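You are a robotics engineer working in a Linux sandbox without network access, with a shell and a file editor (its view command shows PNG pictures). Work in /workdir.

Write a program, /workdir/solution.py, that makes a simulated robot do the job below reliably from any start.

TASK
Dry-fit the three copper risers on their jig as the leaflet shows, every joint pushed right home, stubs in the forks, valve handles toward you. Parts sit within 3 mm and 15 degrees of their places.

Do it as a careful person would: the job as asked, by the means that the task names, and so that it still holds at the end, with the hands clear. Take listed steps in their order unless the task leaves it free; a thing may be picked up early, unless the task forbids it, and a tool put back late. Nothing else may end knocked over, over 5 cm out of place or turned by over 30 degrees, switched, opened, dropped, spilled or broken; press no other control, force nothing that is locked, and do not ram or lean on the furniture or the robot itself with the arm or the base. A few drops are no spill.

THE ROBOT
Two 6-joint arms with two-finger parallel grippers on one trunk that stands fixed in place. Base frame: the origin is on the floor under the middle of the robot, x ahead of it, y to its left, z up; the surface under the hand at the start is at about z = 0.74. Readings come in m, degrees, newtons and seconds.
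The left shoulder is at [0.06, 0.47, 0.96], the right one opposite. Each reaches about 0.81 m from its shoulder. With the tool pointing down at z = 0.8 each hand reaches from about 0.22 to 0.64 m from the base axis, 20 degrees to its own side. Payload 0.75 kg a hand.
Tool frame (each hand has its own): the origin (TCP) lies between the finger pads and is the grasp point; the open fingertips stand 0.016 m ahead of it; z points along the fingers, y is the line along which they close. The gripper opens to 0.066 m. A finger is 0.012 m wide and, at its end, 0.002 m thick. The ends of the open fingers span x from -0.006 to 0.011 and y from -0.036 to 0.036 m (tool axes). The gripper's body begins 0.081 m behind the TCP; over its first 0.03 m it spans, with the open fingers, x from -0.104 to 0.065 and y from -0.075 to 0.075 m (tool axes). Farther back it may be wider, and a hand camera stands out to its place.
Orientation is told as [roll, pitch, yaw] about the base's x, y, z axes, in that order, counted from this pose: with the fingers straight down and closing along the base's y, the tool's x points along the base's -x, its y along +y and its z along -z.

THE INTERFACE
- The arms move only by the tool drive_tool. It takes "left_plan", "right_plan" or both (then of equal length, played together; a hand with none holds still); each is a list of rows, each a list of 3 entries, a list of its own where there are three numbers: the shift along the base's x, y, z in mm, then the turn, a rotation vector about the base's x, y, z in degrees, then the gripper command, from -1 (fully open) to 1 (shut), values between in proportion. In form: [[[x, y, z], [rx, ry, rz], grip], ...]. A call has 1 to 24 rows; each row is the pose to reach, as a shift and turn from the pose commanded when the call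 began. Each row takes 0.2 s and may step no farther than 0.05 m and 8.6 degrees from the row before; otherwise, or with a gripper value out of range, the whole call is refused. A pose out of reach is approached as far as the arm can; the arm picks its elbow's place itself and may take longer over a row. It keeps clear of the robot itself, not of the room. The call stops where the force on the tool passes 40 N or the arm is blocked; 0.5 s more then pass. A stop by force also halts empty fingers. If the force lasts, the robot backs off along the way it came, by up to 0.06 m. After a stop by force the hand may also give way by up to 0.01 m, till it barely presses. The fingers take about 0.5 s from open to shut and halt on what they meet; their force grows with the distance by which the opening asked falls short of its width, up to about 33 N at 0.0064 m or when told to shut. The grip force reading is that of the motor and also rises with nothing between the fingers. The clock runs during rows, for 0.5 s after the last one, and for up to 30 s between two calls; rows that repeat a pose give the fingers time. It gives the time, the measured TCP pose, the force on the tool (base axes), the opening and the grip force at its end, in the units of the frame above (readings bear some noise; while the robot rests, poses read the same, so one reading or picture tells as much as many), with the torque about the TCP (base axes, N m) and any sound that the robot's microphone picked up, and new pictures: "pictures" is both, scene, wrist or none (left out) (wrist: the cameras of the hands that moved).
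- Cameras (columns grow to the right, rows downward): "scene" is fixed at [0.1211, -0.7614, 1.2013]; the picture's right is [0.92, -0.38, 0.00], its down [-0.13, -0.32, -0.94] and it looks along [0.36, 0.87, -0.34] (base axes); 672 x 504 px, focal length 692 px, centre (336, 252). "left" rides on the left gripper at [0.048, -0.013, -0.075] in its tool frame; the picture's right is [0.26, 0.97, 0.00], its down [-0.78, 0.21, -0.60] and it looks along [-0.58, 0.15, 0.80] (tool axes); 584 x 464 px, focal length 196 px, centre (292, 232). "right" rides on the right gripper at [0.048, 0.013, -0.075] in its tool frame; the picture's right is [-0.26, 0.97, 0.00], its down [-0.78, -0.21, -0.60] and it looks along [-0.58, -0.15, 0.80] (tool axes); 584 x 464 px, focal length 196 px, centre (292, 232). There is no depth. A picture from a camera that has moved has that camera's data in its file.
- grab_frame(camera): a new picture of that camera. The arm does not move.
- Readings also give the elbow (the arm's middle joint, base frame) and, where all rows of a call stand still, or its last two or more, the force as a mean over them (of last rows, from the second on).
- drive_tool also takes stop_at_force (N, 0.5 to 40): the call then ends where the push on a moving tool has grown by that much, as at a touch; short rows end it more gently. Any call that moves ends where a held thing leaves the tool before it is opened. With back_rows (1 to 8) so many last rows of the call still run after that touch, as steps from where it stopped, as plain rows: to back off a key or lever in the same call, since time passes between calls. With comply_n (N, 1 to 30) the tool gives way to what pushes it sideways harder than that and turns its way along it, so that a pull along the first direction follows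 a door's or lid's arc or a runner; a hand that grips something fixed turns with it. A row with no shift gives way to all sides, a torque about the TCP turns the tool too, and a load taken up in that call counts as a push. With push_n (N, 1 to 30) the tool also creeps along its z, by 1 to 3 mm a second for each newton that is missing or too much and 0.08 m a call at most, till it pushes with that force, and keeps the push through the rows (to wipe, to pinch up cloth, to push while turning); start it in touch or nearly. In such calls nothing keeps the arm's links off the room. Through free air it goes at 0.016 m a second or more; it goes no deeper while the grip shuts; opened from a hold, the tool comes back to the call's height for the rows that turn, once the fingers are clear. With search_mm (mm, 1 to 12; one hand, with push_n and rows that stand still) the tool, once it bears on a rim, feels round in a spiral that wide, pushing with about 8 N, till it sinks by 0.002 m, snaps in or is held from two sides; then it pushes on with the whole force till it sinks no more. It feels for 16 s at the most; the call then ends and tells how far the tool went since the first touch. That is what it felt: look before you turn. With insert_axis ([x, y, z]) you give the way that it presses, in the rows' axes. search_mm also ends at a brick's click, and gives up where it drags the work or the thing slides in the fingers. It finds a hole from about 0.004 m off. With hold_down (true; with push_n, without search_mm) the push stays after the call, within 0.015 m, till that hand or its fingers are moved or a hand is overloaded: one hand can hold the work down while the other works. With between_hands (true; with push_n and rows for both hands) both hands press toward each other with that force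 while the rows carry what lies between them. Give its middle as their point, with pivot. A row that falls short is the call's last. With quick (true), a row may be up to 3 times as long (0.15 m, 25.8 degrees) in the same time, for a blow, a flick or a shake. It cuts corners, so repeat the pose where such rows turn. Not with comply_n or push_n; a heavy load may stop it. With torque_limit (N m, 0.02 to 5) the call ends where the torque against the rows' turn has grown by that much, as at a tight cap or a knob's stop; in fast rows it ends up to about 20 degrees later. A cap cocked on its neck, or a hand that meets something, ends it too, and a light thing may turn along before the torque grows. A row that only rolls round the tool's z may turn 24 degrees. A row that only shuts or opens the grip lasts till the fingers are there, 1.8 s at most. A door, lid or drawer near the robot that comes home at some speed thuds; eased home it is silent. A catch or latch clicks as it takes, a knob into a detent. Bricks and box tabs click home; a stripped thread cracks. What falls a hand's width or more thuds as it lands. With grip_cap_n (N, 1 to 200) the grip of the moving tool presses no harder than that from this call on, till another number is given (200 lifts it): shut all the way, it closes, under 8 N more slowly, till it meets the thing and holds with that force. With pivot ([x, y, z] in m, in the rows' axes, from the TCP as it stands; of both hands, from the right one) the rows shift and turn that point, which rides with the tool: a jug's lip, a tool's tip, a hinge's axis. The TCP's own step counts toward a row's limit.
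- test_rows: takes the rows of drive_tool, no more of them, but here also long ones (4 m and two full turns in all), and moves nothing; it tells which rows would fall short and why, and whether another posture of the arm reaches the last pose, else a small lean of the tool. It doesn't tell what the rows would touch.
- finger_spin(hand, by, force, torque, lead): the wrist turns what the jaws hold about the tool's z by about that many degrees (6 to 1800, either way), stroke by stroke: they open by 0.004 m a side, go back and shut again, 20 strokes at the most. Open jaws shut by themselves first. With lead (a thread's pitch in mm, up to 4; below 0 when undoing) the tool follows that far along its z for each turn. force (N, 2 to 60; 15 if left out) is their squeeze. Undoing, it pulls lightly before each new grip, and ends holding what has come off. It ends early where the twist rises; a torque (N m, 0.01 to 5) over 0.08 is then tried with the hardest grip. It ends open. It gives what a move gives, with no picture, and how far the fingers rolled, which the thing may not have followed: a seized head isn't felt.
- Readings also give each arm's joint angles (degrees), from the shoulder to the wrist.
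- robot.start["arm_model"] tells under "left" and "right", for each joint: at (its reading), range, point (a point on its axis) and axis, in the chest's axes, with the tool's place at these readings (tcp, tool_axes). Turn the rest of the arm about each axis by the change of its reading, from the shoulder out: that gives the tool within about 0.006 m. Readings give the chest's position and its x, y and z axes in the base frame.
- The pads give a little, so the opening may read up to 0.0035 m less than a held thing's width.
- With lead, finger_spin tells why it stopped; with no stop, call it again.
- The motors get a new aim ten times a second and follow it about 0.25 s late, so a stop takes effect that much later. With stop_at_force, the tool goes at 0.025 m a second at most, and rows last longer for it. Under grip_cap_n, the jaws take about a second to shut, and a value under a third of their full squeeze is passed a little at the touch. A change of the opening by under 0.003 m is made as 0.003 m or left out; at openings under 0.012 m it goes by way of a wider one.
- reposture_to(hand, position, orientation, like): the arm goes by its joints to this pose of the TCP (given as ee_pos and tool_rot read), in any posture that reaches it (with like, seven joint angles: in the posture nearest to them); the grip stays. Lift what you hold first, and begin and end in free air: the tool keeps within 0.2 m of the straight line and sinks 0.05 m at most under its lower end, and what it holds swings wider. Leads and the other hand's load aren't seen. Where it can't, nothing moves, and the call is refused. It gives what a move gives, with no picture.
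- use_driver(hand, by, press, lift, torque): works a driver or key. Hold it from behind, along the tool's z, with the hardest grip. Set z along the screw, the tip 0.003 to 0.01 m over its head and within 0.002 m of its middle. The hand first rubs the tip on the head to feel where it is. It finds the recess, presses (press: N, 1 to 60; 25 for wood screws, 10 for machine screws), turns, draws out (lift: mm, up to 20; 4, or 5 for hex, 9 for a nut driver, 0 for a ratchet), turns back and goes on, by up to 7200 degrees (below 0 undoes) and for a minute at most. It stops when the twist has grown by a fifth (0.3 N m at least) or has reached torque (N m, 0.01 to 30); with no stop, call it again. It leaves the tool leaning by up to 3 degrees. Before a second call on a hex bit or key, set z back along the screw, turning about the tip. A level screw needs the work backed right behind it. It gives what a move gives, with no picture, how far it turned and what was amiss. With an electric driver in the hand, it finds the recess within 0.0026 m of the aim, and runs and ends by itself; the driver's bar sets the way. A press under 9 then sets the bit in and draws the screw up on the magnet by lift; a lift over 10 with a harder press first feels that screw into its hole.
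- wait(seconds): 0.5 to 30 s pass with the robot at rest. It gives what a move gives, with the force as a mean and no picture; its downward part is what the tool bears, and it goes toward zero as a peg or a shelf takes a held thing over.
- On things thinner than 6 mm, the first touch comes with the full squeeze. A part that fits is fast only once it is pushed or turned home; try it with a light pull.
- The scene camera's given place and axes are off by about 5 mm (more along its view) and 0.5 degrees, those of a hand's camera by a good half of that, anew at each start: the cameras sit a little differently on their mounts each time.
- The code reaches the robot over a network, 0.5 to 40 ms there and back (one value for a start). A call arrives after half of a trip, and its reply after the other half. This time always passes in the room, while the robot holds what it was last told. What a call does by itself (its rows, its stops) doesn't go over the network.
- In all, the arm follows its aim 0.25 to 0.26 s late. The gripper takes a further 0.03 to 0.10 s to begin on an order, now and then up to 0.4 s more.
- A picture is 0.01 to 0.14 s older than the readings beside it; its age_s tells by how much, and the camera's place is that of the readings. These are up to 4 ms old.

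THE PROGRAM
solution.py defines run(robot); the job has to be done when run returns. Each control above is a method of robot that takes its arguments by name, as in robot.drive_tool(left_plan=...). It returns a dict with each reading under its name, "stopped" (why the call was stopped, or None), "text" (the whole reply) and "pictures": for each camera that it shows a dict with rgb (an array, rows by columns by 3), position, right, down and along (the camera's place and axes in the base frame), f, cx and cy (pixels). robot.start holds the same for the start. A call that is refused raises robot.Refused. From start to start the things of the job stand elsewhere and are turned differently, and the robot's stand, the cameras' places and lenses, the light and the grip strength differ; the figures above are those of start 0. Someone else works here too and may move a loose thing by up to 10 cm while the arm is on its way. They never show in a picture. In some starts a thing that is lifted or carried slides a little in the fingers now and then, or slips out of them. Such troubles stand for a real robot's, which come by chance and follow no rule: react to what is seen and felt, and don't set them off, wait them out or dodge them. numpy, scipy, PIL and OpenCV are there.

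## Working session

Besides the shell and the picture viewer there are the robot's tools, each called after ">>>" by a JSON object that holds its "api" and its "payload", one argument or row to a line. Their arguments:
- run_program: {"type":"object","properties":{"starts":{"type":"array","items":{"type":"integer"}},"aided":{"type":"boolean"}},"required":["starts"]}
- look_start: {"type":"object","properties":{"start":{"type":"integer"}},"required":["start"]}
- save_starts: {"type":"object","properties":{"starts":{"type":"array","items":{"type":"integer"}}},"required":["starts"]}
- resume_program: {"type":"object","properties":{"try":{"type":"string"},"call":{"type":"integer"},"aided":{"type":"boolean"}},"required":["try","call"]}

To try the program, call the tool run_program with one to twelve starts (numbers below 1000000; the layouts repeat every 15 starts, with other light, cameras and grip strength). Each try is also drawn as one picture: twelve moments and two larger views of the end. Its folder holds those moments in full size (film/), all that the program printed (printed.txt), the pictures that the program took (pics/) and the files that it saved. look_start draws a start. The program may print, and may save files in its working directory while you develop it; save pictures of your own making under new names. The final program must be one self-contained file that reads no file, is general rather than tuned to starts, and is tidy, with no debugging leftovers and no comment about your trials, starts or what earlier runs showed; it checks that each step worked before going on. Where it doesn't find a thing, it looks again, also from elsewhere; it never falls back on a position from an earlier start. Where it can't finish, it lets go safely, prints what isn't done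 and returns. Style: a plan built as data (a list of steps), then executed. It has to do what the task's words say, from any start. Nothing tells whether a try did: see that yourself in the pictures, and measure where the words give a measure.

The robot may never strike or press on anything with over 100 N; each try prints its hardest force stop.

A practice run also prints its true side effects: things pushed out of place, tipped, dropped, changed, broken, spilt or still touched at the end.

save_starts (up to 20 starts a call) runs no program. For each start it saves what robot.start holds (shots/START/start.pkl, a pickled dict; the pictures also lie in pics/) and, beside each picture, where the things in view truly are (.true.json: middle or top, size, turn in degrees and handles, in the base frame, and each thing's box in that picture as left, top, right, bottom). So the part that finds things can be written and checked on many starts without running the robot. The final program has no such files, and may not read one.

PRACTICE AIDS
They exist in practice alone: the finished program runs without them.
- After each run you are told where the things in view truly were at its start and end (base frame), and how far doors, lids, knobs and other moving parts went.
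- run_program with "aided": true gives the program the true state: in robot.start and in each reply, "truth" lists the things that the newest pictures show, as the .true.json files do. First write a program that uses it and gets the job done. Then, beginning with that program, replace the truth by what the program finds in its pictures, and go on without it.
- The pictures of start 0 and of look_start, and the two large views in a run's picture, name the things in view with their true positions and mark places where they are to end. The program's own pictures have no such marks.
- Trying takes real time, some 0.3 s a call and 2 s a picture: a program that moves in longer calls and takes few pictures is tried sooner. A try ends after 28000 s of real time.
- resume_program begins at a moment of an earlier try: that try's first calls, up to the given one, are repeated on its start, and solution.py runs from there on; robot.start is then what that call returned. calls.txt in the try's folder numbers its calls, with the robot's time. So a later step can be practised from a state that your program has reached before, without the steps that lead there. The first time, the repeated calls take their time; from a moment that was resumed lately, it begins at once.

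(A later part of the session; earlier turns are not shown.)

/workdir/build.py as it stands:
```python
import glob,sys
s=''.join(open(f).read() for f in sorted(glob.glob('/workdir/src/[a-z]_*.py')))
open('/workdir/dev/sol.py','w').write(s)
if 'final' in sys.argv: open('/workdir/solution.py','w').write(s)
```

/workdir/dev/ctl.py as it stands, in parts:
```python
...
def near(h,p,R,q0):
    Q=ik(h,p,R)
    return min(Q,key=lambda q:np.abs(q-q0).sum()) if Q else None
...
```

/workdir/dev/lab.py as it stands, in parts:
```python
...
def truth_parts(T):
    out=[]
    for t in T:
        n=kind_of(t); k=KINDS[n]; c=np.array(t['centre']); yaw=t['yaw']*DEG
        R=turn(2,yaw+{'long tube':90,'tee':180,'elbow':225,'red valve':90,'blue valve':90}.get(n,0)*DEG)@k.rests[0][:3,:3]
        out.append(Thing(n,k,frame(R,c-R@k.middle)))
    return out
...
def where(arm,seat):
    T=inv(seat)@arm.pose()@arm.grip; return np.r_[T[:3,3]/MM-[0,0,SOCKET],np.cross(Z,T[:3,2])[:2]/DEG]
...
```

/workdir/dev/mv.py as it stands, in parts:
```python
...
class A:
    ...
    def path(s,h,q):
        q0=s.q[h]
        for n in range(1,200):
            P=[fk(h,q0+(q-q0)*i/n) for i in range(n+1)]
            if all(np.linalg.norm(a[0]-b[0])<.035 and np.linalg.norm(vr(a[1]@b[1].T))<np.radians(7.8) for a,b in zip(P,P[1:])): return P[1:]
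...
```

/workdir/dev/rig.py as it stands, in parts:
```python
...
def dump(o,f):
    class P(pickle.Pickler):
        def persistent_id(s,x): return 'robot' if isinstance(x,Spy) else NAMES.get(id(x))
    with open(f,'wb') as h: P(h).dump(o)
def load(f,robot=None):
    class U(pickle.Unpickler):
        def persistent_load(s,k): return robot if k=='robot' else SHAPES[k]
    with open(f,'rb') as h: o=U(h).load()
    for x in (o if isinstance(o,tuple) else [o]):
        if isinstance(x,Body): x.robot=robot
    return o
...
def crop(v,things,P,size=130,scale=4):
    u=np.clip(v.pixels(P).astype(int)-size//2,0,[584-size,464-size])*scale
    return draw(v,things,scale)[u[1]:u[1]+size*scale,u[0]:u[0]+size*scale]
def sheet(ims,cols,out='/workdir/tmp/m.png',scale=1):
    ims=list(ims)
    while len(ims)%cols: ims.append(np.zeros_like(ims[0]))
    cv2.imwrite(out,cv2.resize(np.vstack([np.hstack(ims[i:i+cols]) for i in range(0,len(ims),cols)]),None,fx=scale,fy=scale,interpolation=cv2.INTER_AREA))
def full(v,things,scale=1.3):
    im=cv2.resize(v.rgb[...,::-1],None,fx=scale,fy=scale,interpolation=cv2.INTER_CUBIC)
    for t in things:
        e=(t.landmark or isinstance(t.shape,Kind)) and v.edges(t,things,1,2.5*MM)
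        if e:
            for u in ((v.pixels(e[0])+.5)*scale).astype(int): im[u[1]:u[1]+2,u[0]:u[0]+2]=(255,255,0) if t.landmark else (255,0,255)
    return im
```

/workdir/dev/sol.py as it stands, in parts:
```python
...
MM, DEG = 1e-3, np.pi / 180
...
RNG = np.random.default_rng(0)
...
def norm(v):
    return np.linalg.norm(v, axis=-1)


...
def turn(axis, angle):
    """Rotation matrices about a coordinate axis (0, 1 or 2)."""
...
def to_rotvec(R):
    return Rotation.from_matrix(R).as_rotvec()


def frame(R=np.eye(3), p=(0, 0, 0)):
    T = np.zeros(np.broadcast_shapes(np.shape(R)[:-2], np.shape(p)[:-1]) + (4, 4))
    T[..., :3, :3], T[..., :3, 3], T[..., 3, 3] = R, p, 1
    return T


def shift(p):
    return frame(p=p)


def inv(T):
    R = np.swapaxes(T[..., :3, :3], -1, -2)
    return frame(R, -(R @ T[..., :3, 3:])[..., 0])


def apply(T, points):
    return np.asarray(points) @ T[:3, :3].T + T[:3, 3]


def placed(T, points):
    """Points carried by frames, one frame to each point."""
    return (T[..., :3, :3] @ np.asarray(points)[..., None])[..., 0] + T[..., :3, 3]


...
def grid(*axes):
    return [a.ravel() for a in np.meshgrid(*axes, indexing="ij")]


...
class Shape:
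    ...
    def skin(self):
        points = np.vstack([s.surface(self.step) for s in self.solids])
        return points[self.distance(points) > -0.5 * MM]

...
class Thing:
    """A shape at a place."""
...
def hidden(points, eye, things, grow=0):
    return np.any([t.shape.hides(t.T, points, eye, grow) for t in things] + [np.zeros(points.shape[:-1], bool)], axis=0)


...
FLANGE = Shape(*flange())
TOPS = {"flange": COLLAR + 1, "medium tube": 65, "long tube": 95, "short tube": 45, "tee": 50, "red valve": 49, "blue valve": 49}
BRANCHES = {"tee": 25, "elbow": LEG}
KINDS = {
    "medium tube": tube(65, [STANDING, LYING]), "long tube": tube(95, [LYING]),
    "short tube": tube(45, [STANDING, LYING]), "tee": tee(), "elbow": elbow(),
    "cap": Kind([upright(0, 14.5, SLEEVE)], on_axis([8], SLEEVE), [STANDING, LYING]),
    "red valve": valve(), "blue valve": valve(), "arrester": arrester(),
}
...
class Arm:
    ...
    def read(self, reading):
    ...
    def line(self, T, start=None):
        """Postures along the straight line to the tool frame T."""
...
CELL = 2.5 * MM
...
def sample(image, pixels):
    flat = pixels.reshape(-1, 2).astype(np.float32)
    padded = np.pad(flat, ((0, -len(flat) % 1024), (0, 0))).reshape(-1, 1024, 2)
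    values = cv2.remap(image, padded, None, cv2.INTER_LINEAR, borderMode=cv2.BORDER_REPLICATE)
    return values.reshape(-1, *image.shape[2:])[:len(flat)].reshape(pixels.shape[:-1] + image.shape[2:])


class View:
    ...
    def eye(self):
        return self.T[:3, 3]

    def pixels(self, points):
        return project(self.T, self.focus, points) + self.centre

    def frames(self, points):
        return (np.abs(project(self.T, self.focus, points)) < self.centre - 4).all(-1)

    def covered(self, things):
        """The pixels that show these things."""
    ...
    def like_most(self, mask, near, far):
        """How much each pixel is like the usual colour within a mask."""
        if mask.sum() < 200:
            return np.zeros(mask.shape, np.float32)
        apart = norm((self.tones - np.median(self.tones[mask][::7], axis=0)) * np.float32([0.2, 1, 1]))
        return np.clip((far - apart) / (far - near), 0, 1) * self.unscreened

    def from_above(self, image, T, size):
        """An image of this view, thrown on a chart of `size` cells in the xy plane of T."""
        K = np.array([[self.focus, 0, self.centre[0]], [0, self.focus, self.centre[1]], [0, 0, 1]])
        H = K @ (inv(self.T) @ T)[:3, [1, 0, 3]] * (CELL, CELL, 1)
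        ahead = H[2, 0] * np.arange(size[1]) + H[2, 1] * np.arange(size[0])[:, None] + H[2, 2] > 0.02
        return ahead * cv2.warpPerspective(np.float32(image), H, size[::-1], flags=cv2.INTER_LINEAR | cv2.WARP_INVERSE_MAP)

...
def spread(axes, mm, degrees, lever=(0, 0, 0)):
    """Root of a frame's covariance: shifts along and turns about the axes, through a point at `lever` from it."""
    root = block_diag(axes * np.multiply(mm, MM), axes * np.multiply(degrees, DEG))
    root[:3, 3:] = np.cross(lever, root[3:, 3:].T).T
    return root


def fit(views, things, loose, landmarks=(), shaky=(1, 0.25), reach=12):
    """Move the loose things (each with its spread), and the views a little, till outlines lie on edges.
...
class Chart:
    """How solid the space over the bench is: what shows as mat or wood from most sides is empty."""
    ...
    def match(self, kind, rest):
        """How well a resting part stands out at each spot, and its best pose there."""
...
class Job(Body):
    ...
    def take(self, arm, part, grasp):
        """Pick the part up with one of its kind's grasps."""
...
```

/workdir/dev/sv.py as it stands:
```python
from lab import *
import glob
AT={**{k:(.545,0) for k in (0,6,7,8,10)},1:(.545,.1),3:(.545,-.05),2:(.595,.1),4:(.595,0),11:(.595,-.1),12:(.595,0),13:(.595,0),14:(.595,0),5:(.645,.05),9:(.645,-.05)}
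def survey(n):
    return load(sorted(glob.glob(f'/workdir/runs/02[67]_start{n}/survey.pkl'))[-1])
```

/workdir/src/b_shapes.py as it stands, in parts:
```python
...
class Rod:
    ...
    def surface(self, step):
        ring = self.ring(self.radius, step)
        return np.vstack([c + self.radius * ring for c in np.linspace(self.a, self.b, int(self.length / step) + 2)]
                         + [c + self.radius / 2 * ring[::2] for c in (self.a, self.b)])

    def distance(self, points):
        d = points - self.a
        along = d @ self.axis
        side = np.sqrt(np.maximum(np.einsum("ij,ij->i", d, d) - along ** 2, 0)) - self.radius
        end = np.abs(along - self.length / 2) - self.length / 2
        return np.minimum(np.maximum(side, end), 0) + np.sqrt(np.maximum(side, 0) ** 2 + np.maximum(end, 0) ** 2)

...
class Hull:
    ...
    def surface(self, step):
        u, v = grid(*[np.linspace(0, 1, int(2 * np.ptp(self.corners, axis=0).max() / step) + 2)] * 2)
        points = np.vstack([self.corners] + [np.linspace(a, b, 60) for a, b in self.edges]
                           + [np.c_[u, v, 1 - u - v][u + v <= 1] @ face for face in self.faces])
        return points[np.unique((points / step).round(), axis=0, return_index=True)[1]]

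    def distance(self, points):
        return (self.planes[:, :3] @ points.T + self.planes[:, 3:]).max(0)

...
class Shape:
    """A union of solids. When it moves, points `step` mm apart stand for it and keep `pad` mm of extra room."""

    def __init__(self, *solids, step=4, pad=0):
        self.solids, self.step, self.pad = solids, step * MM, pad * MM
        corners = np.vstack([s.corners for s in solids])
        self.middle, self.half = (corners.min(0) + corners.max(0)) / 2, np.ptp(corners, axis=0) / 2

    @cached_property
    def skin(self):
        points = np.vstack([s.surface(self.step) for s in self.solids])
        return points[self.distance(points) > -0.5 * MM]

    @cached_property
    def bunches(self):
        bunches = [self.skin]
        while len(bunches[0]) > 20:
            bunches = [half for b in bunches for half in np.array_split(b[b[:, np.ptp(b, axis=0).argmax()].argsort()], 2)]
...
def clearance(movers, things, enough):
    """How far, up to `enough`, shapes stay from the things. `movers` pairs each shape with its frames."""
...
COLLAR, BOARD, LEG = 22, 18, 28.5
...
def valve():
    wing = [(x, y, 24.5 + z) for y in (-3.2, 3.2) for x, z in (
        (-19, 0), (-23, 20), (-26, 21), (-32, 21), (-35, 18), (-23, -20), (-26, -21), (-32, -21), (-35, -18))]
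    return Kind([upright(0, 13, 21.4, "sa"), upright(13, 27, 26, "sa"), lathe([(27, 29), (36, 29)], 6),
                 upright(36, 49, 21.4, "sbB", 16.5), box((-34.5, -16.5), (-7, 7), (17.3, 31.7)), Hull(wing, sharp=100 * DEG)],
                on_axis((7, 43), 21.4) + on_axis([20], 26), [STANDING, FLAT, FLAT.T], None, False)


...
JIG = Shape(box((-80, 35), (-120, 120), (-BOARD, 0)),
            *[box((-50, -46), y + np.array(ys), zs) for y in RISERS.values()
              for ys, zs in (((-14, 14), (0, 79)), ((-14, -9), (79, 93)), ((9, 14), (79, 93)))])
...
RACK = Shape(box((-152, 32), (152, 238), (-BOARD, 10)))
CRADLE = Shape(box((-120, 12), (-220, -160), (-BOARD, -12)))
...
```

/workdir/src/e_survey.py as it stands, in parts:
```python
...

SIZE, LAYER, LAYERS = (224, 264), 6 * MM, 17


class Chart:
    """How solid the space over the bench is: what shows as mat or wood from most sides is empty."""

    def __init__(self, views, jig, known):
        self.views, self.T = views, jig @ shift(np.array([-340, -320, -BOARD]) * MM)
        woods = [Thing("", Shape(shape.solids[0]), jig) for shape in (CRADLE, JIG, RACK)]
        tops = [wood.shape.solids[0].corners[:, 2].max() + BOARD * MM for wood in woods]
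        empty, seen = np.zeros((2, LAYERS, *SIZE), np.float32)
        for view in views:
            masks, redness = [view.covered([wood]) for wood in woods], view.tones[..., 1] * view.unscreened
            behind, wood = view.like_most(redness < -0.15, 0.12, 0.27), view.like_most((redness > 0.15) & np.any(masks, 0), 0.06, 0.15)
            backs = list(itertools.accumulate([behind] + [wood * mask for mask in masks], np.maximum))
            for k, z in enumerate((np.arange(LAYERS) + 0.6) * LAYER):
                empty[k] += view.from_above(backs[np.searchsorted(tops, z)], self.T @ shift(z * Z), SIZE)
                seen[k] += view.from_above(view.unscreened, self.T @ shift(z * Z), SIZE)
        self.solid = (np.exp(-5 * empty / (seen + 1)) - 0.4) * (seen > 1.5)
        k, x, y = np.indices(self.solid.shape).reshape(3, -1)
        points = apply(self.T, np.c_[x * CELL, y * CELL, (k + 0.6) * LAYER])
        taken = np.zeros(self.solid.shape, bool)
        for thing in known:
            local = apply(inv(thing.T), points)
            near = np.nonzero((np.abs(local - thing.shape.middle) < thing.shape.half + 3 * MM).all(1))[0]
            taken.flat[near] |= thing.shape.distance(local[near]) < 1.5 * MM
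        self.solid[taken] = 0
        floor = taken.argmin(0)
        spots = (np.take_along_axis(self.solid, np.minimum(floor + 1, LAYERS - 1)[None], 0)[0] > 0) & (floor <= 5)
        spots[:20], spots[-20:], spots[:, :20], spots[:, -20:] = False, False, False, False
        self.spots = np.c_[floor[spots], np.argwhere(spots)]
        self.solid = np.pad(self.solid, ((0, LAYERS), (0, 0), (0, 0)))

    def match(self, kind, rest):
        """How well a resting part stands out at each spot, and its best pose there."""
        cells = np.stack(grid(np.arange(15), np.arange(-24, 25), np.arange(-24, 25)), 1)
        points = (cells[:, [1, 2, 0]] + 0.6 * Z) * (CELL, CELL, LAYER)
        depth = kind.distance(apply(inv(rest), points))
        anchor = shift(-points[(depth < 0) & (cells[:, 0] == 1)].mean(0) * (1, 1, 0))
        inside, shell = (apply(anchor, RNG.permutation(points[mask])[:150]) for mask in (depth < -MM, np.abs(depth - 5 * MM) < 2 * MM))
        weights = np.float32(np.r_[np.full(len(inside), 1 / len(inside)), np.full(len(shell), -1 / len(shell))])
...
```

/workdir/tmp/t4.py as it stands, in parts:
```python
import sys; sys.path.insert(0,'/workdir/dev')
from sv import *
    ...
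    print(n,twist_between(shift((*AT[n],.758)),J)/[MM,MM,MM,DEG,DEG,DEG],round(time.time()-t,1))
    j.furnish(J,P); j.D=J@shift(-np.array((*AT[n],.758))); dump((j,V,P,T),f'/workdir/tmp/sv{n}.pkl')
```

```bash
cd /workdir && cat > tmp/t6.py <<'E'
import sys; sys.path.insert(0,'/workdir/dev')
from sv import *
import sol
k=KINDS['medium tube']; k.rests=[shift(-22.5*MM*Z)@k.rests[0]]+k.rests
for n in map(int,sys.argv[1:]):
    j,V,P,T=load(f'/workdir/tmp/sv{n}.pkl'); t=time.time()
    C=Chart(V,j.jig.T,j.fixtures); print('layout',n,len(C.spots),round(time.time()-t,1)); t=time.time()
    truth=truth_parts(T)
    for p in truth: p.T=j.D@p.T
    for name,kind in KINDS.items():
        if name=='blue valve': continue
        s,poses=C.match(kind,kind.rests[0]); mids=placed(poses,kind.middle); out=[]
        for i in range(6):
            b=s.argmax(); near=min(truth,key=lambda p:norm((p.middle-mids[b])[:2])); d=norm((near.middle-mids[b])[:2])/MM
            out.append(f"{s[b]:.2f}"+(f"*{d:.0f}" if near.name==name and d<12 else '('+near.name[:3]+')' if d<25 else str((apply(inv(j.jig.T),mids[b])[:2]/MM).round().astype(int).tolist()).replace(' ','')))
            s[norm(mids-mids[b])<22*MM]=-9
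        print(f'  {name:12}',*out)
    print(round(time.time()-t,1))
E
python3 tmp/t6.py 0 2 9 11 14 2>&1 | grep -v -i warn
```

```text
layout 0 5696 1.4
  medium tube  0.62*2 0.57*1 0.56(blu) 0.53(tee) 0.51(sho) 0.49(cap)
  long tube    0.79*1 0.77*2 0.67*3 0.63(lon) 0.57(lon) 0.57(lon)
  short tube   0.61(blu) 0.61(med) 0.57(med) 0.54(red) 0.53(tee) 0.52*2
  tee          0.77*3 0.71*1 0.53(lon) 0.53(lon) 0.53[-106,-90] 0.53[81,-227]
  elbow        0.65(lon) 0.63*1 0.62(tee) 0.62(lon) 0.59[-161,-133] 0.59[63,-175]
  cap          0.92*1 0.86*1 0.83*0 0.76(elb) 0.75[-115,-108] 0.73[-162,-145]
  red valve    0.67(blu) 0.63[-212,263] 0.62(blu) 0.62[-193,250] 0.60*0 0.56(red)
  arrester     0.72[-205,255] 0.45*1 0.43(blu) 0.39(blu) 0.38(red) 0.35(sho)
0.7
layout 2 6673 1.3
  medium tube  0.80(sho) 0.77(sho) 0.64(red) 0.60[-250,63] 0.56*4 0.55*5
  long tube    0.78*4 0.75*2 0.74*4 0.56[-35,-220] 0.55(lon) 0.54(lon)
  short tube   0.85*1 0.81*2 0.67(red) 0.63[-252,63] 0.57(med) 0.57(med)
  tee          0.78*3 0.72*3 0.63[86,-194] 0.62(lon) 0.60(elb) 0.58[-26,-217]
  elbow        0.78*2 0.66(tee) 0.66(lon) 0.66(tee) 0.63(lon) 0.61(lon)
  cap          0.95*1 0.92*2 0.84(sho) 0.84(sho) 0.78*1 0.74[-155,-220]
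  red valve    0.76*2 0.72[-253,77] 0.59[-253,103] 0.56(red) 0.55(sho) 0.55(sho)
  arrester     0.48(red) 0.40[67,75] 0.40(sho) 0.38(sho) 0.37[-255,90] 0.37*2
0.8
layout 9 5549 1.2
  medium tube  0.84(sho) 0.71(sho) 0.64[-223,88] 0.56*1 0.53(cap) 0.52*2
  long tube    0.73*3 0.71*3 0.59(lon) 0.55*2 0.55(lon) 0.54(lon)
  short tube   0.89*2 0.72*1 0.66[-223,88] 0.59(med) 0.55(med) 0.53(cap)
  tee          0.75*2 0.72*1 0.57(elb) 0.56[49,-248] 0.56[-24,-220] 0.55[59,-198]
  elbow        0.75*3 0.66(tee) 0.65(tee) 0.60[41,-247] 0.58(lon) 0.58(lon)
  cap          0.95*2 0.94*1 0.91*1 0.84(sho) 0.76[-178,230] 0.73(sho)
  red valve    0.73[-205,83] 0.61[-183,78] 0.60*3 0.59[-184,239] 0.55[-165,226] 0.52[-220,100]
  arrester     0.73[-178,230] 0.56*2 0.39[-195,80] 0.36(red) 0.30(sho) 0.28(sho)
0.6
layout 11 6227 1.1
  medium tube  0.76(sho) 0.66*1 0.60(red) 0.58[-263,38] 0.57*1 0.50(elb)
  long tube    0.75*2 0.71*3 0.67*4 0.60(lon) 0.60[-133,-205] 0.58(lon)
  short tube   0.82*1 0.70(med) 0.63(red) 0.62[-260,38] 0.61(med) 0.52(elb)
  tee          0.69*1 0.69*1 0.59(elb) 0.59[-126,-205] 0.57(lon) 0.57(lon)
  elbow        0.76*1 0.63[-109,-93] 0.62[-134,-205] 0.61[78,-182] 0.60[-124,-45] 0.59(tee)
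  cap          0.94*2 0.89*1 0.81(sho) 0.75(elb) 0.73(elb) 0.73*1
  red valve    0.79[-258,55] 0.76*1 0.65[-258,78] 0.59(red) 0.57(arr) 0.56(sho)
  arrester     0.62*1 0.53[-258,68] 0.49(red) 0.38[-95,73] 0.37(sho) 0.31(red)
0.7
layout 14 5831 1.1
  medium tube  0.81(sho) 0.69[-160,110] 0.67(sho) 0.66*1 0.59(red) 0.58*1
  long tube    0.73*2 0.72*2 0.67*3 0.60(lon) 0.57(lon) 0.54(lon)
  short tube   0.89*1 0.75*2 0.74[-160,110] 0.68(med) 0.66(red) 0.62(med)
  tee          0.75*2 0.72*2 0.58[81,-198] 0.54(lon) 0.54[-21,-220] 0.54(elb)
  elbow        0.70*1 0.63[73,-148] 0.62(tee) 0.61[74,-200] 0.61(tee) 0.58(lon)
  cap          0.95*1 0.95*1 0.81(sho) 0.76(arr) 0.73*1 0.73(sho)
  red valve    0.80[-175,102] 0.77*2 0.65[-235,55] 0.61[-238,32] 0.59(red) 0.58[-194,89]
  arrester     0.79[-238,42] 0.47(red) 0.45[-183,97] 0.43*1 0.34(sho) 0.30(sho)
0.6
```

```bash
cd /workdir && cat > tmp/t7.py <<'E'
import sys; sys.path.insert(0,'/workdir/dev')
from sv import *
import sol
k=KINDS['medium tube']; k.rests=[shift(-22.5*MM*Z)@k.rests[0]]+k.rests
N={'medium tube':3,'long tube':3,'short tube':2,'tee':2,'elbow':1,'cap':3,'red valve':2,'arrester':2}
def best_views(V,part,things,n=6):
    pts=apply(part.T,part.shape.skin[::max(1,len(part.shape.skin)//12)])
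    q=[(v.frames(pts)&~hidden(pts,v.eye,v.screens[:2]+things)).mean()**2/norm(v.eye-part.middle) for v in V]
    return [V[i] for i in np.argsort(q)[::-1][:n]]
for n in map(int,sys.argv[1:]):
    j,V,P,T=load(f'/workdir/tmp/sv{n}.pkl'); t=time.time()
    C=Chart(V,j.jig.T,j.fixtures); print('layout',n); t=time.time()
    truth=truth_parts(T); occl=[j.jig,j.fixtures[7]]
    for p in truth: p.T=j.D@p.T
    for name,kind in KINDS.items():
        if name=='blue valve': continue
        s,poses=C.match(kind,kind.rests[0]); mids=placed(poses,kind.middle); out=[]
        s[(C.spots[:,0]==5)!=(name=='medium tube')]=-9
        for i in range(N[name]+2):
            b=s.argmax(); p=Thing(name,kind,poses[b]); up=kind.round and abs(p.T[2,2])>.9
            sh=fit(best_views(V,p,occl),occl+[p],{p:spread(np.eye(3),(2.5,2.5,.7),(.3,.3,.1 if up else 5),p.middle-p.T[:3,3])},(),(.4,.1),8)[p][0]
            near=min(truth,key=lambda q:norm((q.middle-p.middle)[:2])); d=norm((near.middle-p.middle)[:2])/MM
            out.append(f"{s[b]:.2f}/{sh:.2f}"+(f"*{d:.1f}" if near.name==name and d<12 else '('+near.name[:3]+')' if d<25 else '?'))
            s[norm(mids-mids[b])<22*MM]=-9
        print(f'  {name:12}',*out)
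    print(round(time.time()-t,1))
E
python3 tmp/t7.py 0 2 9 11 14 2>&1 | grep -v -i warn
```

```text
layout 0
  medium tube  0.62/0.57*0.9 0.57/0.54*0.6 0.49/0.60*0.7 0.32/0.34(arr) 0.25/0.15?
  long tube    0.78/0.79*0.4 0.75/0.80*0.9 0.66/0.75*0.4 0.60/0.45(lon) 0.60/0.44?
  short tube   0.57/0.37(blu) 0.54/0.53*0.1 0.52/0.38(tee) 0.51/0.35(red)
  tee          0.77/0.67*1.0 0.73/0.68*0.3 0.58/0.40(lon) 0.57/0.44(lon)
  elbow        0.67/0.69*0.5 0.64/0.56(tee) 0.64/0.41(tee)
  cap          0.92/0.71*0.3 0.87/0.76*1.7 0.83/0.80*1.4 0.76/0.50(elb) 0.74/0.47?
  red valve    0.69/0.58(blu) 0.60/0.24? 0.60/0.61*0.4 0.57/0.42(blu)
  arrester     0.74/0.59? 0.46/0.58*0.6 0.35/0.29(red) 0.33/0.36(blu)
3.1
layout 2
  medium tube  0.60/0.56*0.8 0.56/0.60*1.5 0.43/0.58*1.2 0.24/0.14? 0.22/0.08?
  long tube    0.78/0.83*0.7 0.76/0.68*0.5 0.73/0.73*0.6 0.64/0.41(lon) 0.57/0.48(lon)
  short tube   0.86/0.60*0.5 0.83/0.57*1.3 0.67/0.34? 0.66/0.43(red)
  tee          0.79/0.67*2.0 0.72/0.72*1.4 0.55/0.48(lon) 0.54/0.37(elb)
  elbow        0.77/0.73*0.9 0.68/0.51(tee) 0.67/0.41(tee)
  cap          0.96/0.78*0.8 0.92/0.78*0.8 0.84/0.42(sho) 0.84/0.40(sho) 0.79/0.82*1.5
  red valve    0.72/0.61*0.2 0.71/0.60? 0.69/0.44? 0.69/0.43(red)
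  arrester     0.48/0.31(red) 0.43/0.29(sho) 0.42/0.55*5.2 0.42/0.34?
3.3
layout 9
  medium tube  0.56/0.63*1.4 0.52/0.53*1.2 0.29/0.49*1.3 0.19/0.19? 0.17/0.17?
  long tube    0.73/0.67*0.3 0.72/0.77*0.3 0.63/0.45(lon) 0.61/0.67*0.2 0.55/0.53(lon)
  short tube   0.90/0.52*0.9 0.73/0.47*1.2 0.63/0.39? 0.53/0.37(cap)
  tee          0.73/0.64*1.0 0.69/0.63*0.7 0.55/0.29(elb) 0.55/0.47?
  elbow        0.75/0.60*1.2 0.65/0.43(tee) 0.65/0.37?
  cap          0.95/0.79*0.8 0.94/0.72*1.0 0.91/0.71*1.7 0.84/0.38(sho) 0.76/0.43?
  red valve    0.74/0.55? 0.59/0.29? 0.58/0.39? 0.57/0.52*1.9
  arrester     0.73/0.61? 0.55/0.56*0.6 0.44/0.29? 0.38/0.37(red)
2.9
layout 11
  medium tube  0.68/0.47*0.5 0.60/0.54*0.2 0.45/0.52*0.9 0.20/0.18? 0.20/0.07?
  long tube    0.83/0.77*0.3 0.76/0.68*1.2 0.69/0.78*0.4 0.65/0.51(lon) 0.62/0.47(lon)
  short tube   0.81/0.59*0.4 0.61/0.32? 0.61/0.34(red) 0.51/0.23(elb)
  tee          0.63/0.58*0.5 0.63/0.61*0.4 0.56/0.48(lon) 0.53/0.26(elb)
  elbow        0.79/0.61*0.8 0.65/0.31? 0.65/0.33?
  cap          0.94/0.68*0.7 0.88/0.73*0.1 0.81/0.42(sho) 0.75/0.50(elb) 0.74/0.44(elb)
  red valve    0.74/0.52? 0.71/0.52*0.6 0.65/0.38? 0.59/0.33(red)
  arrester     0.60/0.62*0.2 0.56/0.35? 0.51/0.33(red) 0.40/0.52?
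3.0
layout 14
  medium tube  0.65/0.67*0.7 0.56/0.64*0.4 0.50/0.72*0.4 0.29/0.13? 0.13/0.14?
  long tube    0.74/0.85*1.0 0.72/0.72*0.7 0.67/0.79*0.6 0.64/0.60(lon) 0.59/0.51(lon)
  short tube   0.87/0.66*0.6 0.72/0.48(red) 0.69/0.44? 0.69/0.66*0.4
  tee          0.76/0.78*1.1 0.73/0.76*1.0 0.59/0.38(elb) 0.52/0.53(lon)
  elbow        0.79/0.74*0.3 0.67/0.38? 0.66/0.47(tee)
  cap          0.95/0.84*0.4 0.95/0.89*0.3 0.81/0.38(sho) 0.76/0.46(arr) 0.73/0.42(sho)
  red valve    0.79/0.64? 0.78/0.68*1.1 0.68/0.49(red) 0.68/0.29?
  arrester     0.79/0.67? 0.51/0.76*1.8 0.42/0.33(red) 0.42/0.35?
3.0
```

```bash
cd /workdir && python3 - <<'E'
s=open('src/e_survey.py').read()
a=s.index('SIZE, LAYER, LAYERS')
s=s[:a]+'''SIZE, LAYER, LAYERS = (224, 264), 6 * MM, 17
RACKED = shift(-24 * MM * Z)


class Chart:
    """How solid the space over the bench is: what shows as mat or wood from most sides is empty."""

    def __init__(self, views, jig):
        self.views, self.T = views, jig @ shift(np.array([-340, -320, -BOARD]) * MM)
        woods = [Thing("", Shape(shape.solids[0]), jig) for shape in (CRADLE, JIG, RACK)]
        tops = [wood.shape.solids[0].corners[:, 2].max() + BOARD * MM for wood in woods]
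        empty, seen = np.zeros((2, LAYERS, *SIZE), np.float32)
        for view in views:
            masks, redness = [view.covered([wood]) for wood in woods], view.tones[..., 1] * view.unscreened
            mat = view.like_most(redness < -0.15, 0.12, 0.27)
            wood = view.like_most((redness > 0.15) & np.any(masks, 0), 0.06, 0.15)
            grounds = list(itertools.accumulate([mat] + [wood * mask for mask in masks], np.maximum))
            for k, z in enumerate((np.arange(LAYERS) + 0.6) * LAYER):
                empty[k] += view.from_above(grounds[np.searchsorted(tops, z)], self.T @ shift(z * Z), SIZE)
                seen[k] += view.from_above(view.unscreened, self.T @ shift(z * Z), SIZE)
        self.solid = np.pad((np.exp(-5 * empty / (seen + 1)) - 0.4) * (seen > 1.5), ((0, 5), (0, 0), (0, 0)))
        self.taken = np.zeros(self.solid.shape, bool)

    def cells(self, thing, margin):
        """The cells within a margin of a thing."""
        corners = apply(inv(self.T) @ thing.T, np.vstack([s.corners for s in thing.shape.solids])) / (CELL, CELL, LAYER)
        x, y, k = grid(*[np.arange(max(int(low) - 2, 0), min(int(high) + 3, size))
                         for low, high, size in zip(corners.min(0), corners.max(0), (*SIZE, LAYERS))])
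        inside = thing.shape.distance(apply(inv(thing.T) @ self.T, np.c_[x, y, k + 0.6] * (CELL, CELL, LAYER))) < margin
        return k[inside], x[inside], y[inside]

    def lacks(self, part):
        values = self.solid[self.cells(part, -1.5 * MM)]
        return len(values) > 0 and values.mean() < -0.25

    def explain(self, things):
        """Leave out what is known, and list the spots where something else stands on a floor."""
        for thing in things:
            self.taken[self.cells(thing, 1.5 * MM)] = True
        self.solid[self.taken] = 0
        floor = self.taken.argmin(0)
        spots = (np.take_along_axis(self.solid, floor[None] + 1, 0)[0] > 0) & (floor <= 5)
        spots[:20], spots[-20:], spots[:, :20], spots[:, -20:] = False, False, False, False
        self.spots = np.c_[np.argwhere(spots), floor[spots]]

    def guesses(self, kind, rest, count):
        """The poses in which a resting part stands out best from its surroundings, with that contrast."""
        cells = np.stack(grid(np.arange(-24, 25), np.arange(-24, 25), np.arange(15)), 1)
        points = (cells + 0.6 * Z) * (CELL, CELL, LAYER)
        depth = kind.distance(apply(inv(rest), points))
        anchor = shift(-points[(depth < 0) & (cells[:, 2] == 1)].mean(0) * (1, 1, 0))
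        core, shell = (RNG.permutation(points[mask])[:150] for mask in (depth < -MM, np.abs(depth - 5 * MM) < 2 * MM))
        weights = np.float32(np.r_[np.full(len(core), 1 / len(core)), np.full(len(shell), -1 / len(shell))])
        turns = frame(turn(2, np.arange(0, 1 if kind.spins_freely(rest) else 360, 8) * DEG)) @ anchor
        spots, strides = self.spots[(self.spots[:, 2] == 5) == (rest is RACKED)], np.array([SIZE[1], 1, SIZE[0] * SIZE[1]])
        steps = [np.rint(apply(T, np.vstack([core, shell])) / (CELL, CELL, LAYER) - 0.6 * Z).astype(int) for T in turns]
        scores = np.array([self.solid.take((spots @ strides)[:, None] + step @ strides) @ weights for step in steps])
        poses, scores = self.T @ shift(spots * (CELL, CELL, LAYER)) @ turns[scores.argmax(0)] @ rest, scores.max(0)
        middles = placed(poses, kind.middle)
        while count and scores.max(initial=0) > 0.15:
            best, count = scores.argmax(), count - 1
            yield poses[best], scores[best]
            scores[norm(middles - middles[best]) < 15 * MM] = 0

    def outlined(self, part, things):
        """Fit a resting part in the views that show it best. Gives the share of its outline that was found."""
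        points = apply(part.T, part.shape.skin[::len(part.shape.skin) // 12])
        views = sorted(self.views, key=lambda view: -np.mean(
            view.frames(points) & ~hidden(points, view.eye, view.screens[:2] + things)) ** 2 / norm(view.eye - part.middle))
        doubt = spread(np.eye(3), (2.5, 2.5, 1), (0.5, 0.5, 0.1 if part.shape.spins_freely(part.T) else 6), part.middle - part.T[:3, 3])
        return fit(views[:6], things + [part], {part: doubt}, shaky=(0.4, 0.1), reach=8)[part][0]

    def handle_colour(self, valve):
        points = apply(valve.T, valve.shape.solids[-1].surface(4 * MM))
        tones = np.vstack([sample(view.tones, view.pixels(points))[view.frames(points)] for view in self.views])
        return "red" if (tones[:, 1] > 0.9).sum() > (tones[:, 2] < -0.35).sum() else "blue"


def find_parts(chart, wanted, known):
    """Look for parts by name: first in their usual rests, then in any."""
    wanted, found = list(wanted), []
    for rests, least in ((1, 0.5), (1, 0.42), (9, 0.45)):
        chart.explain(known + found)
        screens, guesses = [thing for thing in known + found if norm(thing.shape.half) < 0.2], []
        for name in sorted(set(wanted)):
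            kind = KINDS[name]
            for rest in ([RACKED] * (name == "medium tube") + kind.rests)[:rests]:
                for pose, contrast in chart.guesses(kind, rest, wanted.count(name) + 3):
                    part = Thing(name, kind, pose)
                    share = chart.outlined(part, screens)
                    if share > least and ("valve" not in name or chart.handle_colour(part) in name):
                        guesses.append((share + 0.3 * contrast, part))
        for _, part in sorted(guesses, key=lambda guess: -guess[0]):
            if part.name in wanted and clearance([(part.shape, part.T[None])], found, MM)[0] > -3 * MM:
                wanted.remove(part.name)
                found.append(part)
    return found
'''
open('src/e_survey.py','w').write(s)
s=open('src/b_shapes.py').read()
s=s.replace('''    @cached_property
    def grasps(self):''','''    def spins_freely(self, T):
        """Whether turning the part about the vertical changes nothing."""
        return self.round and abs(T[2, 2]) > 0.9

    @cached_property
    def grasps(self):''')
open('src/b_shapes.py','w').write(s)
E
python3 build.py
cat > tmp/t8.py <<'E'
import sys; sys.path.insert(0,'/workdir/dev')
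from sv import *
ALL=['medium tube']*3+['tee']*2+['elbow']+['long tube']*3+['cap']*3+['short tube']*2+['red valve','blue valve']+['arrester']*2
for n in map(int,sys.argv[1:]):
    j,V,P,T=load(f'/workdir/tmp/sv{n}.pkl'); t=time.time()
    F=find_parts(Chart(V,j.jig.T),ALL,j.fixtures); truth=truth_parts(T); out=[]
    for p in truth: p.T=j.D@p.T
    for p in F:
        near=min(truth,key=lambda q:norm((q.middle-p.middle)[:2])); d=norm(near.middle-p.middle)/MM
        if near.name==p.name and d<12:
            truth.remove(near); a=min(norm(to_rotvec((near.T@L)[:3,:3]@p.T[:3,:3].T)) for L in p.shape.likenesses)/DEG
            if d>2.5 or (not p.shape.round and a>5): out.append(f'{p.name} off {d:.1f} {a:.0f}')
        else: out.append(f'+{p.name}{(apply(inv(j.jig.T),p.middle)/MM).round().astype(int).tolist()}')
        if not truth: truth=[Thing('',JIG,np.eye(4))]
    print(n,len(F),f'{time.time()-t:.0f}s',out,'missed',[p.name for p in truth if p.name])
    j.parts=F; dump(j,f'/workdir/tmp/w{n}.pkl')
E
python3 tmp/t8.py 0 1 2 3 4 5 6 7 > tmp/o1.txt 2>&1 & python3 tmp/t8.py 8 9 10 11 12 13 14 > tmp/o2.txt 2>&1; wait; cat tmp/o1.txt tmp/o2.txt
```

```text
0 18 23s ['+arrester[-203, 255, 23]', '+short tube[-74, 2, 5]'] missed ['short tube']
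1 17 31s ['+arrester[69, -129, 23]', 'arrester off 5.3 93'] missed []
2 18 17s ['tee off 2.8 1', 'tee off 2.9 0', '+blue valve[-253, 79, 5]', 'medium tube off 2.7 90', '+arrester[73, 78, 21]'] missed []
3 17 23s ['tee off 2.5 1', 'short tube off 4.1 177', '+blue valve[-142, 119, 6]', 'red valve off 0.8 7'] missed []
4 18 19s ['+blue valve[-183, 92, 7]', '+arrester[-82, 133, 22]', '+short tube[-72, 77, 9]'] missed ['short tube']
5 18 26s ['+arrester[69, 195, 22]', 'medium tube off 3.0 90', 'medium tube off 3.5 90', 'cap off 3.8 143', 'short tube off 2.9 154', 'short tube off 4.4 16', '+blue valve[-249, -26, 6]', 'medium tube off 4.3 90'] missed []
6 18 17s ['+arrester[-155, 130, 23]', '+cap[-69, 62, 8]'] missed ['cap']
7 17 12s ['short tube off 2.7 168', '+blue valve[-223, 75, 6]', '+arrester[-96, 8, 22]', '+short tube[-69, 81, 6]', '+medium tube[-69, 85, 7]'] missed ['medium tube', 'cap', 'short tube']
8 18 19s ['+arrester[-204, -74, 23]', '+blue valve[-241, 52, 6]', '+cap[-202, -8, -11]', 'short tube off 10.8 8'] missed ['cap']
9 18 21s ['+arrester[-177, 229, 24]', '+blue valve[-205, 83, 6]', 'medium tube off 2.6 90', '+red valve[-184, -217, 6]'] missed ['red valve']
10 17 26s ['+blue valve[-250, 19, 6]', '+arrester[-135, 117, 23]'] missed ['arrester']
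11 18 24s ['+blue valve[-259, 55, 7]', '+arrester[-95, 73, 23]'] missed []
12 18 19s ['+arrester[-285, 116, 23]', 'tee off 2.6 2', '+blue valve[-260, 52, 5]', '+long tube[-66, 241, -10]'] missed ['long tube']
13 18 19s ['+arrester[-182, 154, 24]', '+blue valve[-243, 76, 6]'] missed []
14 18 25s ['+arrester[-237, 43, 24]', '+blue valve[-175, 103, 6]'] missed []
```

```bash
cd /workdir && cat > tmp/t9.py <<'E'
import sys; sys.path.insert(0,'/workdir/dev')
from sv import *
import sol
ALL=['medium tube']*3+['tee']*2+['elbow']+['long tube']*3+['cap']*3+['short tube']*2+['red valve','blue valve']+['arrester']*2
EXTRA={0:[('arrester',-203,255)],1:[('arrester',69,-129)],2:[('blue valve',-253,79),('arrester',73,78)]}
ims=[]
for n,name in ((0,'short tube'),(4,'short tube'),(6,'cap'),(7,'medium tube'),(7,'cap'),(7,'short tube'),(8,'cap'),(8,'short tube'),(9,'red valve'),(10,'arrester'),(12,'long tube')):
    j,V,P,T=load(f'/workdir/tmp/sv{n}.pkl'); w=load(f'/workdir/tmp/w{n}.pkl'); truth=truth_parts(T)
    for p in truth: p.T=j.D@p.T
    p=max((p for p in truth if p.name==name),key=lambda p:min([norm(p.middle-q.middle) for q in w.parts if q.name==name]+[1]))
    C=Chart(V,j.jig.T); occ=[t for t in j.fixtures if norm(t.shape.half)<.2]; v0=C.solid[C.cells(p,-MM)].mean(); T0=p.T
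    sh=C.outlined(p,occ); print(n,name,(apply(inv(j.jig.T),p.middle)/MM).round(),'inside',round(v0,2),'share',round(sh,2),'moved',norm(p.T[:3,3]-T0[:3,3])/MM)
    pts=apply(p.T,p.shape.skin[::len(p.shape.skin)//12])
    vs=sorted(V,key=lambda v:-np.mean(v.frames(pts)&~hidden(pts,v.eye,v.screens[:2]+occ))**2/norm(v.eye-p.middle))
    ims+=[crop(v,occ+[p],p.middle,90,2) for v in vs[:8]]
sheet(ims,8)
E
python3 tmp/t9.py
```

```text
0 short tube [-193.  334.    3.] inside 0.58 share 0.51 moved 2.0324748304383813
4 short tube [-161.  352.    4.] inside nan share 0.56 moved 2.194851711162488
6 cap [  1. 139. -11.] inside 0.6 share 0.75 moved 1.041826793535015
7 medium tube [-136.  171.   21.] inside 0.39 share 0.45 moved 1.3773814521288237
7 cap [-72. 136. -10.] inside 0.59 share 0.56 moved 0.8405544392405928
7 short tube [-158.  333.    4.] inside 0.6 share 0.58 moved 1.1773350692933646
8 cap [ 77. -90. -11.] inside 0.34 share 0.72 moved 0.5010042331495667
8 short tube [125. 289.   4.] inside 0.6 share 0.61 moved 2.1111586519719148
9 red valve [-174. -210.    8.] inside 0.6 share 0.58 moved 0.889706762586032
10 arrester [-93. -24.  23.] inside 0.31 share 0.57 moved 1.4172848676324026
12 long tube [  80. -234.   -9.] inside 0.59 share 0.66 moved 0.8549298502531084/workdir/tmp/t9.py:11: RuntimeWarning: Mean of empty slice.
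  C=Chart(V,j.jig.T); occ=[t for t in j.fixtures if norm(t.shape.half)<.2]; v0=C.solid[C.cells(p,-MM)].mean(); T0=p.T
numpy/_core/_methods.py:144: RuntimeWarning: invalid value encountered in divide
  ret = ret.dtype.type(ret / rcount)
```

View /workdir/tmp/m.png

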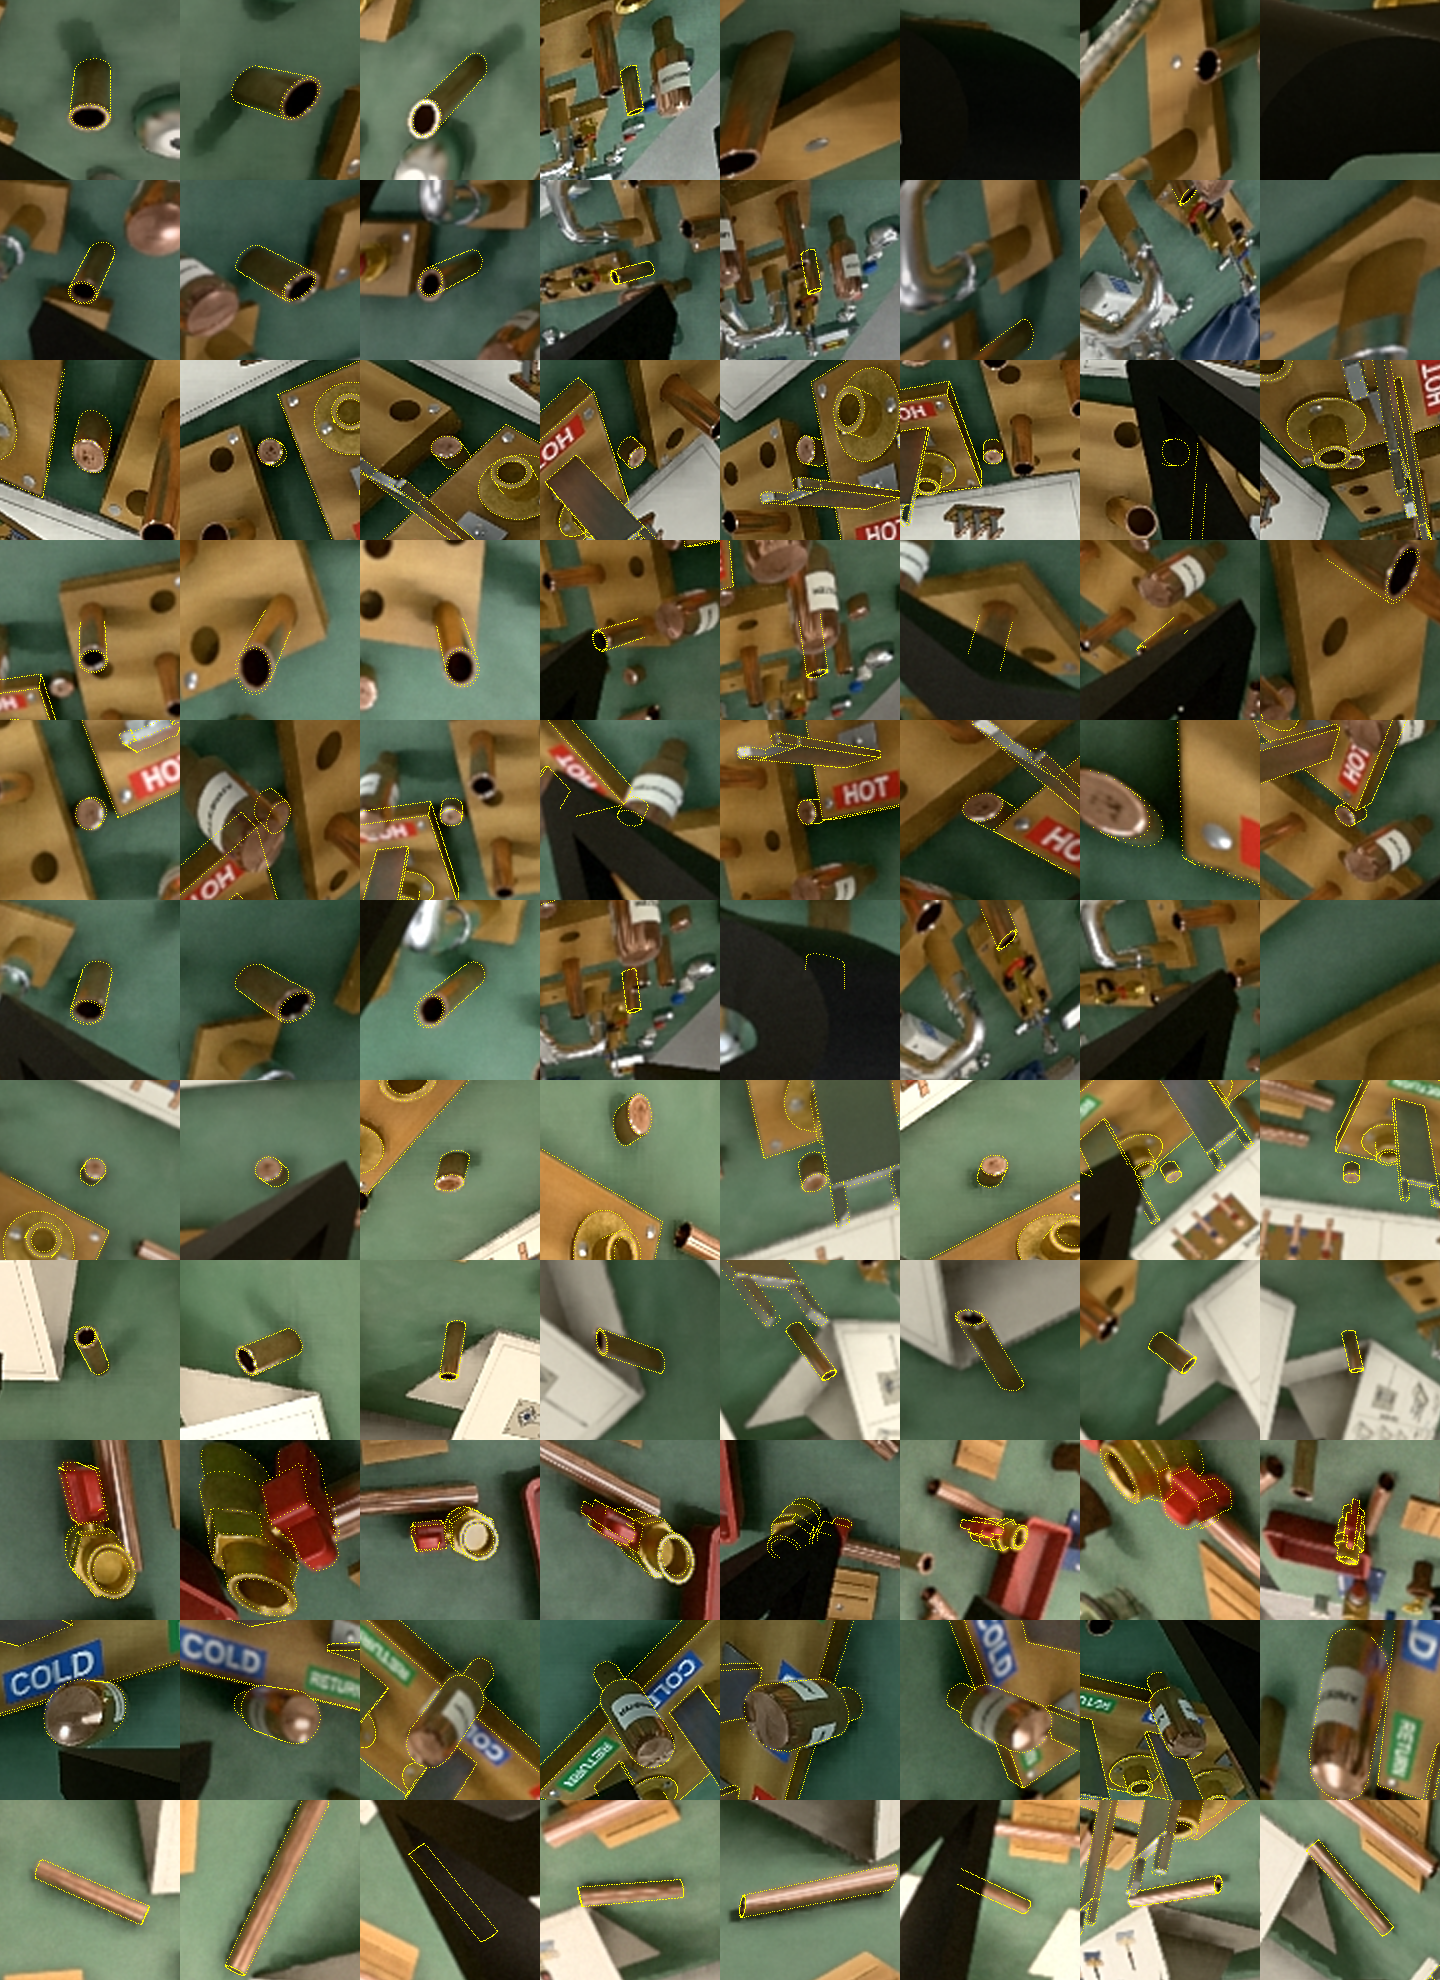

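```bash
cd /workdir && cat > tmp/t10.py <<'E'
import sys; sys.path.insert(0,'/workdir/dev')
from sv import *
size=(240,420); zs=np.arange(3,150,6)*MM
empty=np.zeros((len(zs),)+size,np.float32); seen=empty.copy(); col=np.zeros((3,)+size,np.float32); cs=np.zeros(size,np.float32); PP=[]
for n in range(15):
    j,V,P,T=load(f'/workdir/tmp/sv{n}.pkl'); O=j.jig.T@shift(np.array([-340,-500,-18])*MM); PP.append(apply(inv(j.jig.T),P))
    for v in V:
        red=v.tones[...,1]*v.unscreened; mat=v.like_most(red<-.15,.1,.2)
        for k,z in enumerate(zs):
            empty[k]+=v.from_above(mat,O@shift(z*Z),size); seen[k]+=v.from_above(v.unscreened,O@shift(z*Z),size)
        w=v.unscreened*1.0; q=1/norm(v.eye-apply(O,np.c_[np.indices(size).reshape(2,-1).T*CELL,np.zeros(size[0]*size[1])])).reshape(size)**6
        for c in range(3): col[c]+=q*v.from_above(v.rgb[...,c]*w,O@shift(.008*Z),size)
        cs+=q*v.from_above(w,O@shift(.008*Z),size)
np.savez('/workdir/tmp/static.npz',empty=empty,seen=seen,col=col/(cs+1e-9),P=np.vstack(PP))
E
python3 tmp/t10.py; cat > tmp/t11.py <<'E'
import sys; sys.path.insert(0,'/workdir/dev')
from sv import *
d=np.load('/workdir/tmp/static.npz'); solid=(d['empty']/(d['seen']+1)<.05)
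h=np.where(solid.all(0),25,solid.argmin(0))*6; S=4
a=cv2.resize(np.moveaxis(d['col'],0,-1)[::-1,::-1,::-1].astype(np.uint8),None,fx=S,fy=S,interpolation=cv2.INTER_CUBIC)
b=cv2.resize(cv2.applyColorMap((h*1.7).astype(np.uint8)[::-1,::-1],cv2.COLORMAP_TURBO),None,fx=S,fy=S,interpolation=cv2.INTER_NEAREST)
def px(x,y): return int((419.5-(y+500)/2.5)*S),int((239.5-(x+340)/2.5)*S)
for x,y,z in d['P']/MM:
    if -18<z<132 and x<70: cv2.circle(a,px(x,y),1,cv2.applyColorMap(np.uint8([[(z+18)*1.7]]),cv2.COLORMAP_TURBO)[0,0].tolist(),-1)
for im in (a,b):
    for y in range(-450,551,50): cv2.line(im,px(-340,y),px(260,y),(160,160,160)); cv2.putText(im,str(y),px(-335,y),0,.5,(255,255,255))
    for x in range(-300,251,50): cv2.line(im,px(x,-500),px(x,550),(160,160,160)); cv2.putText(im,str(x),px(x,545),0,.5,(255,255,255))
for k in range(0,151,10): cv2.putText(b,str(k),(600+k*4,20),0,.5,cv2.applyColorMap(np.uint8([[k*1.7]]),cv2.COLORMAP_TURBO)[0,0].tolist(),2)
sheet([a,b],1)
E
python3 tmp/t11.py
```

```text
(no output)
```

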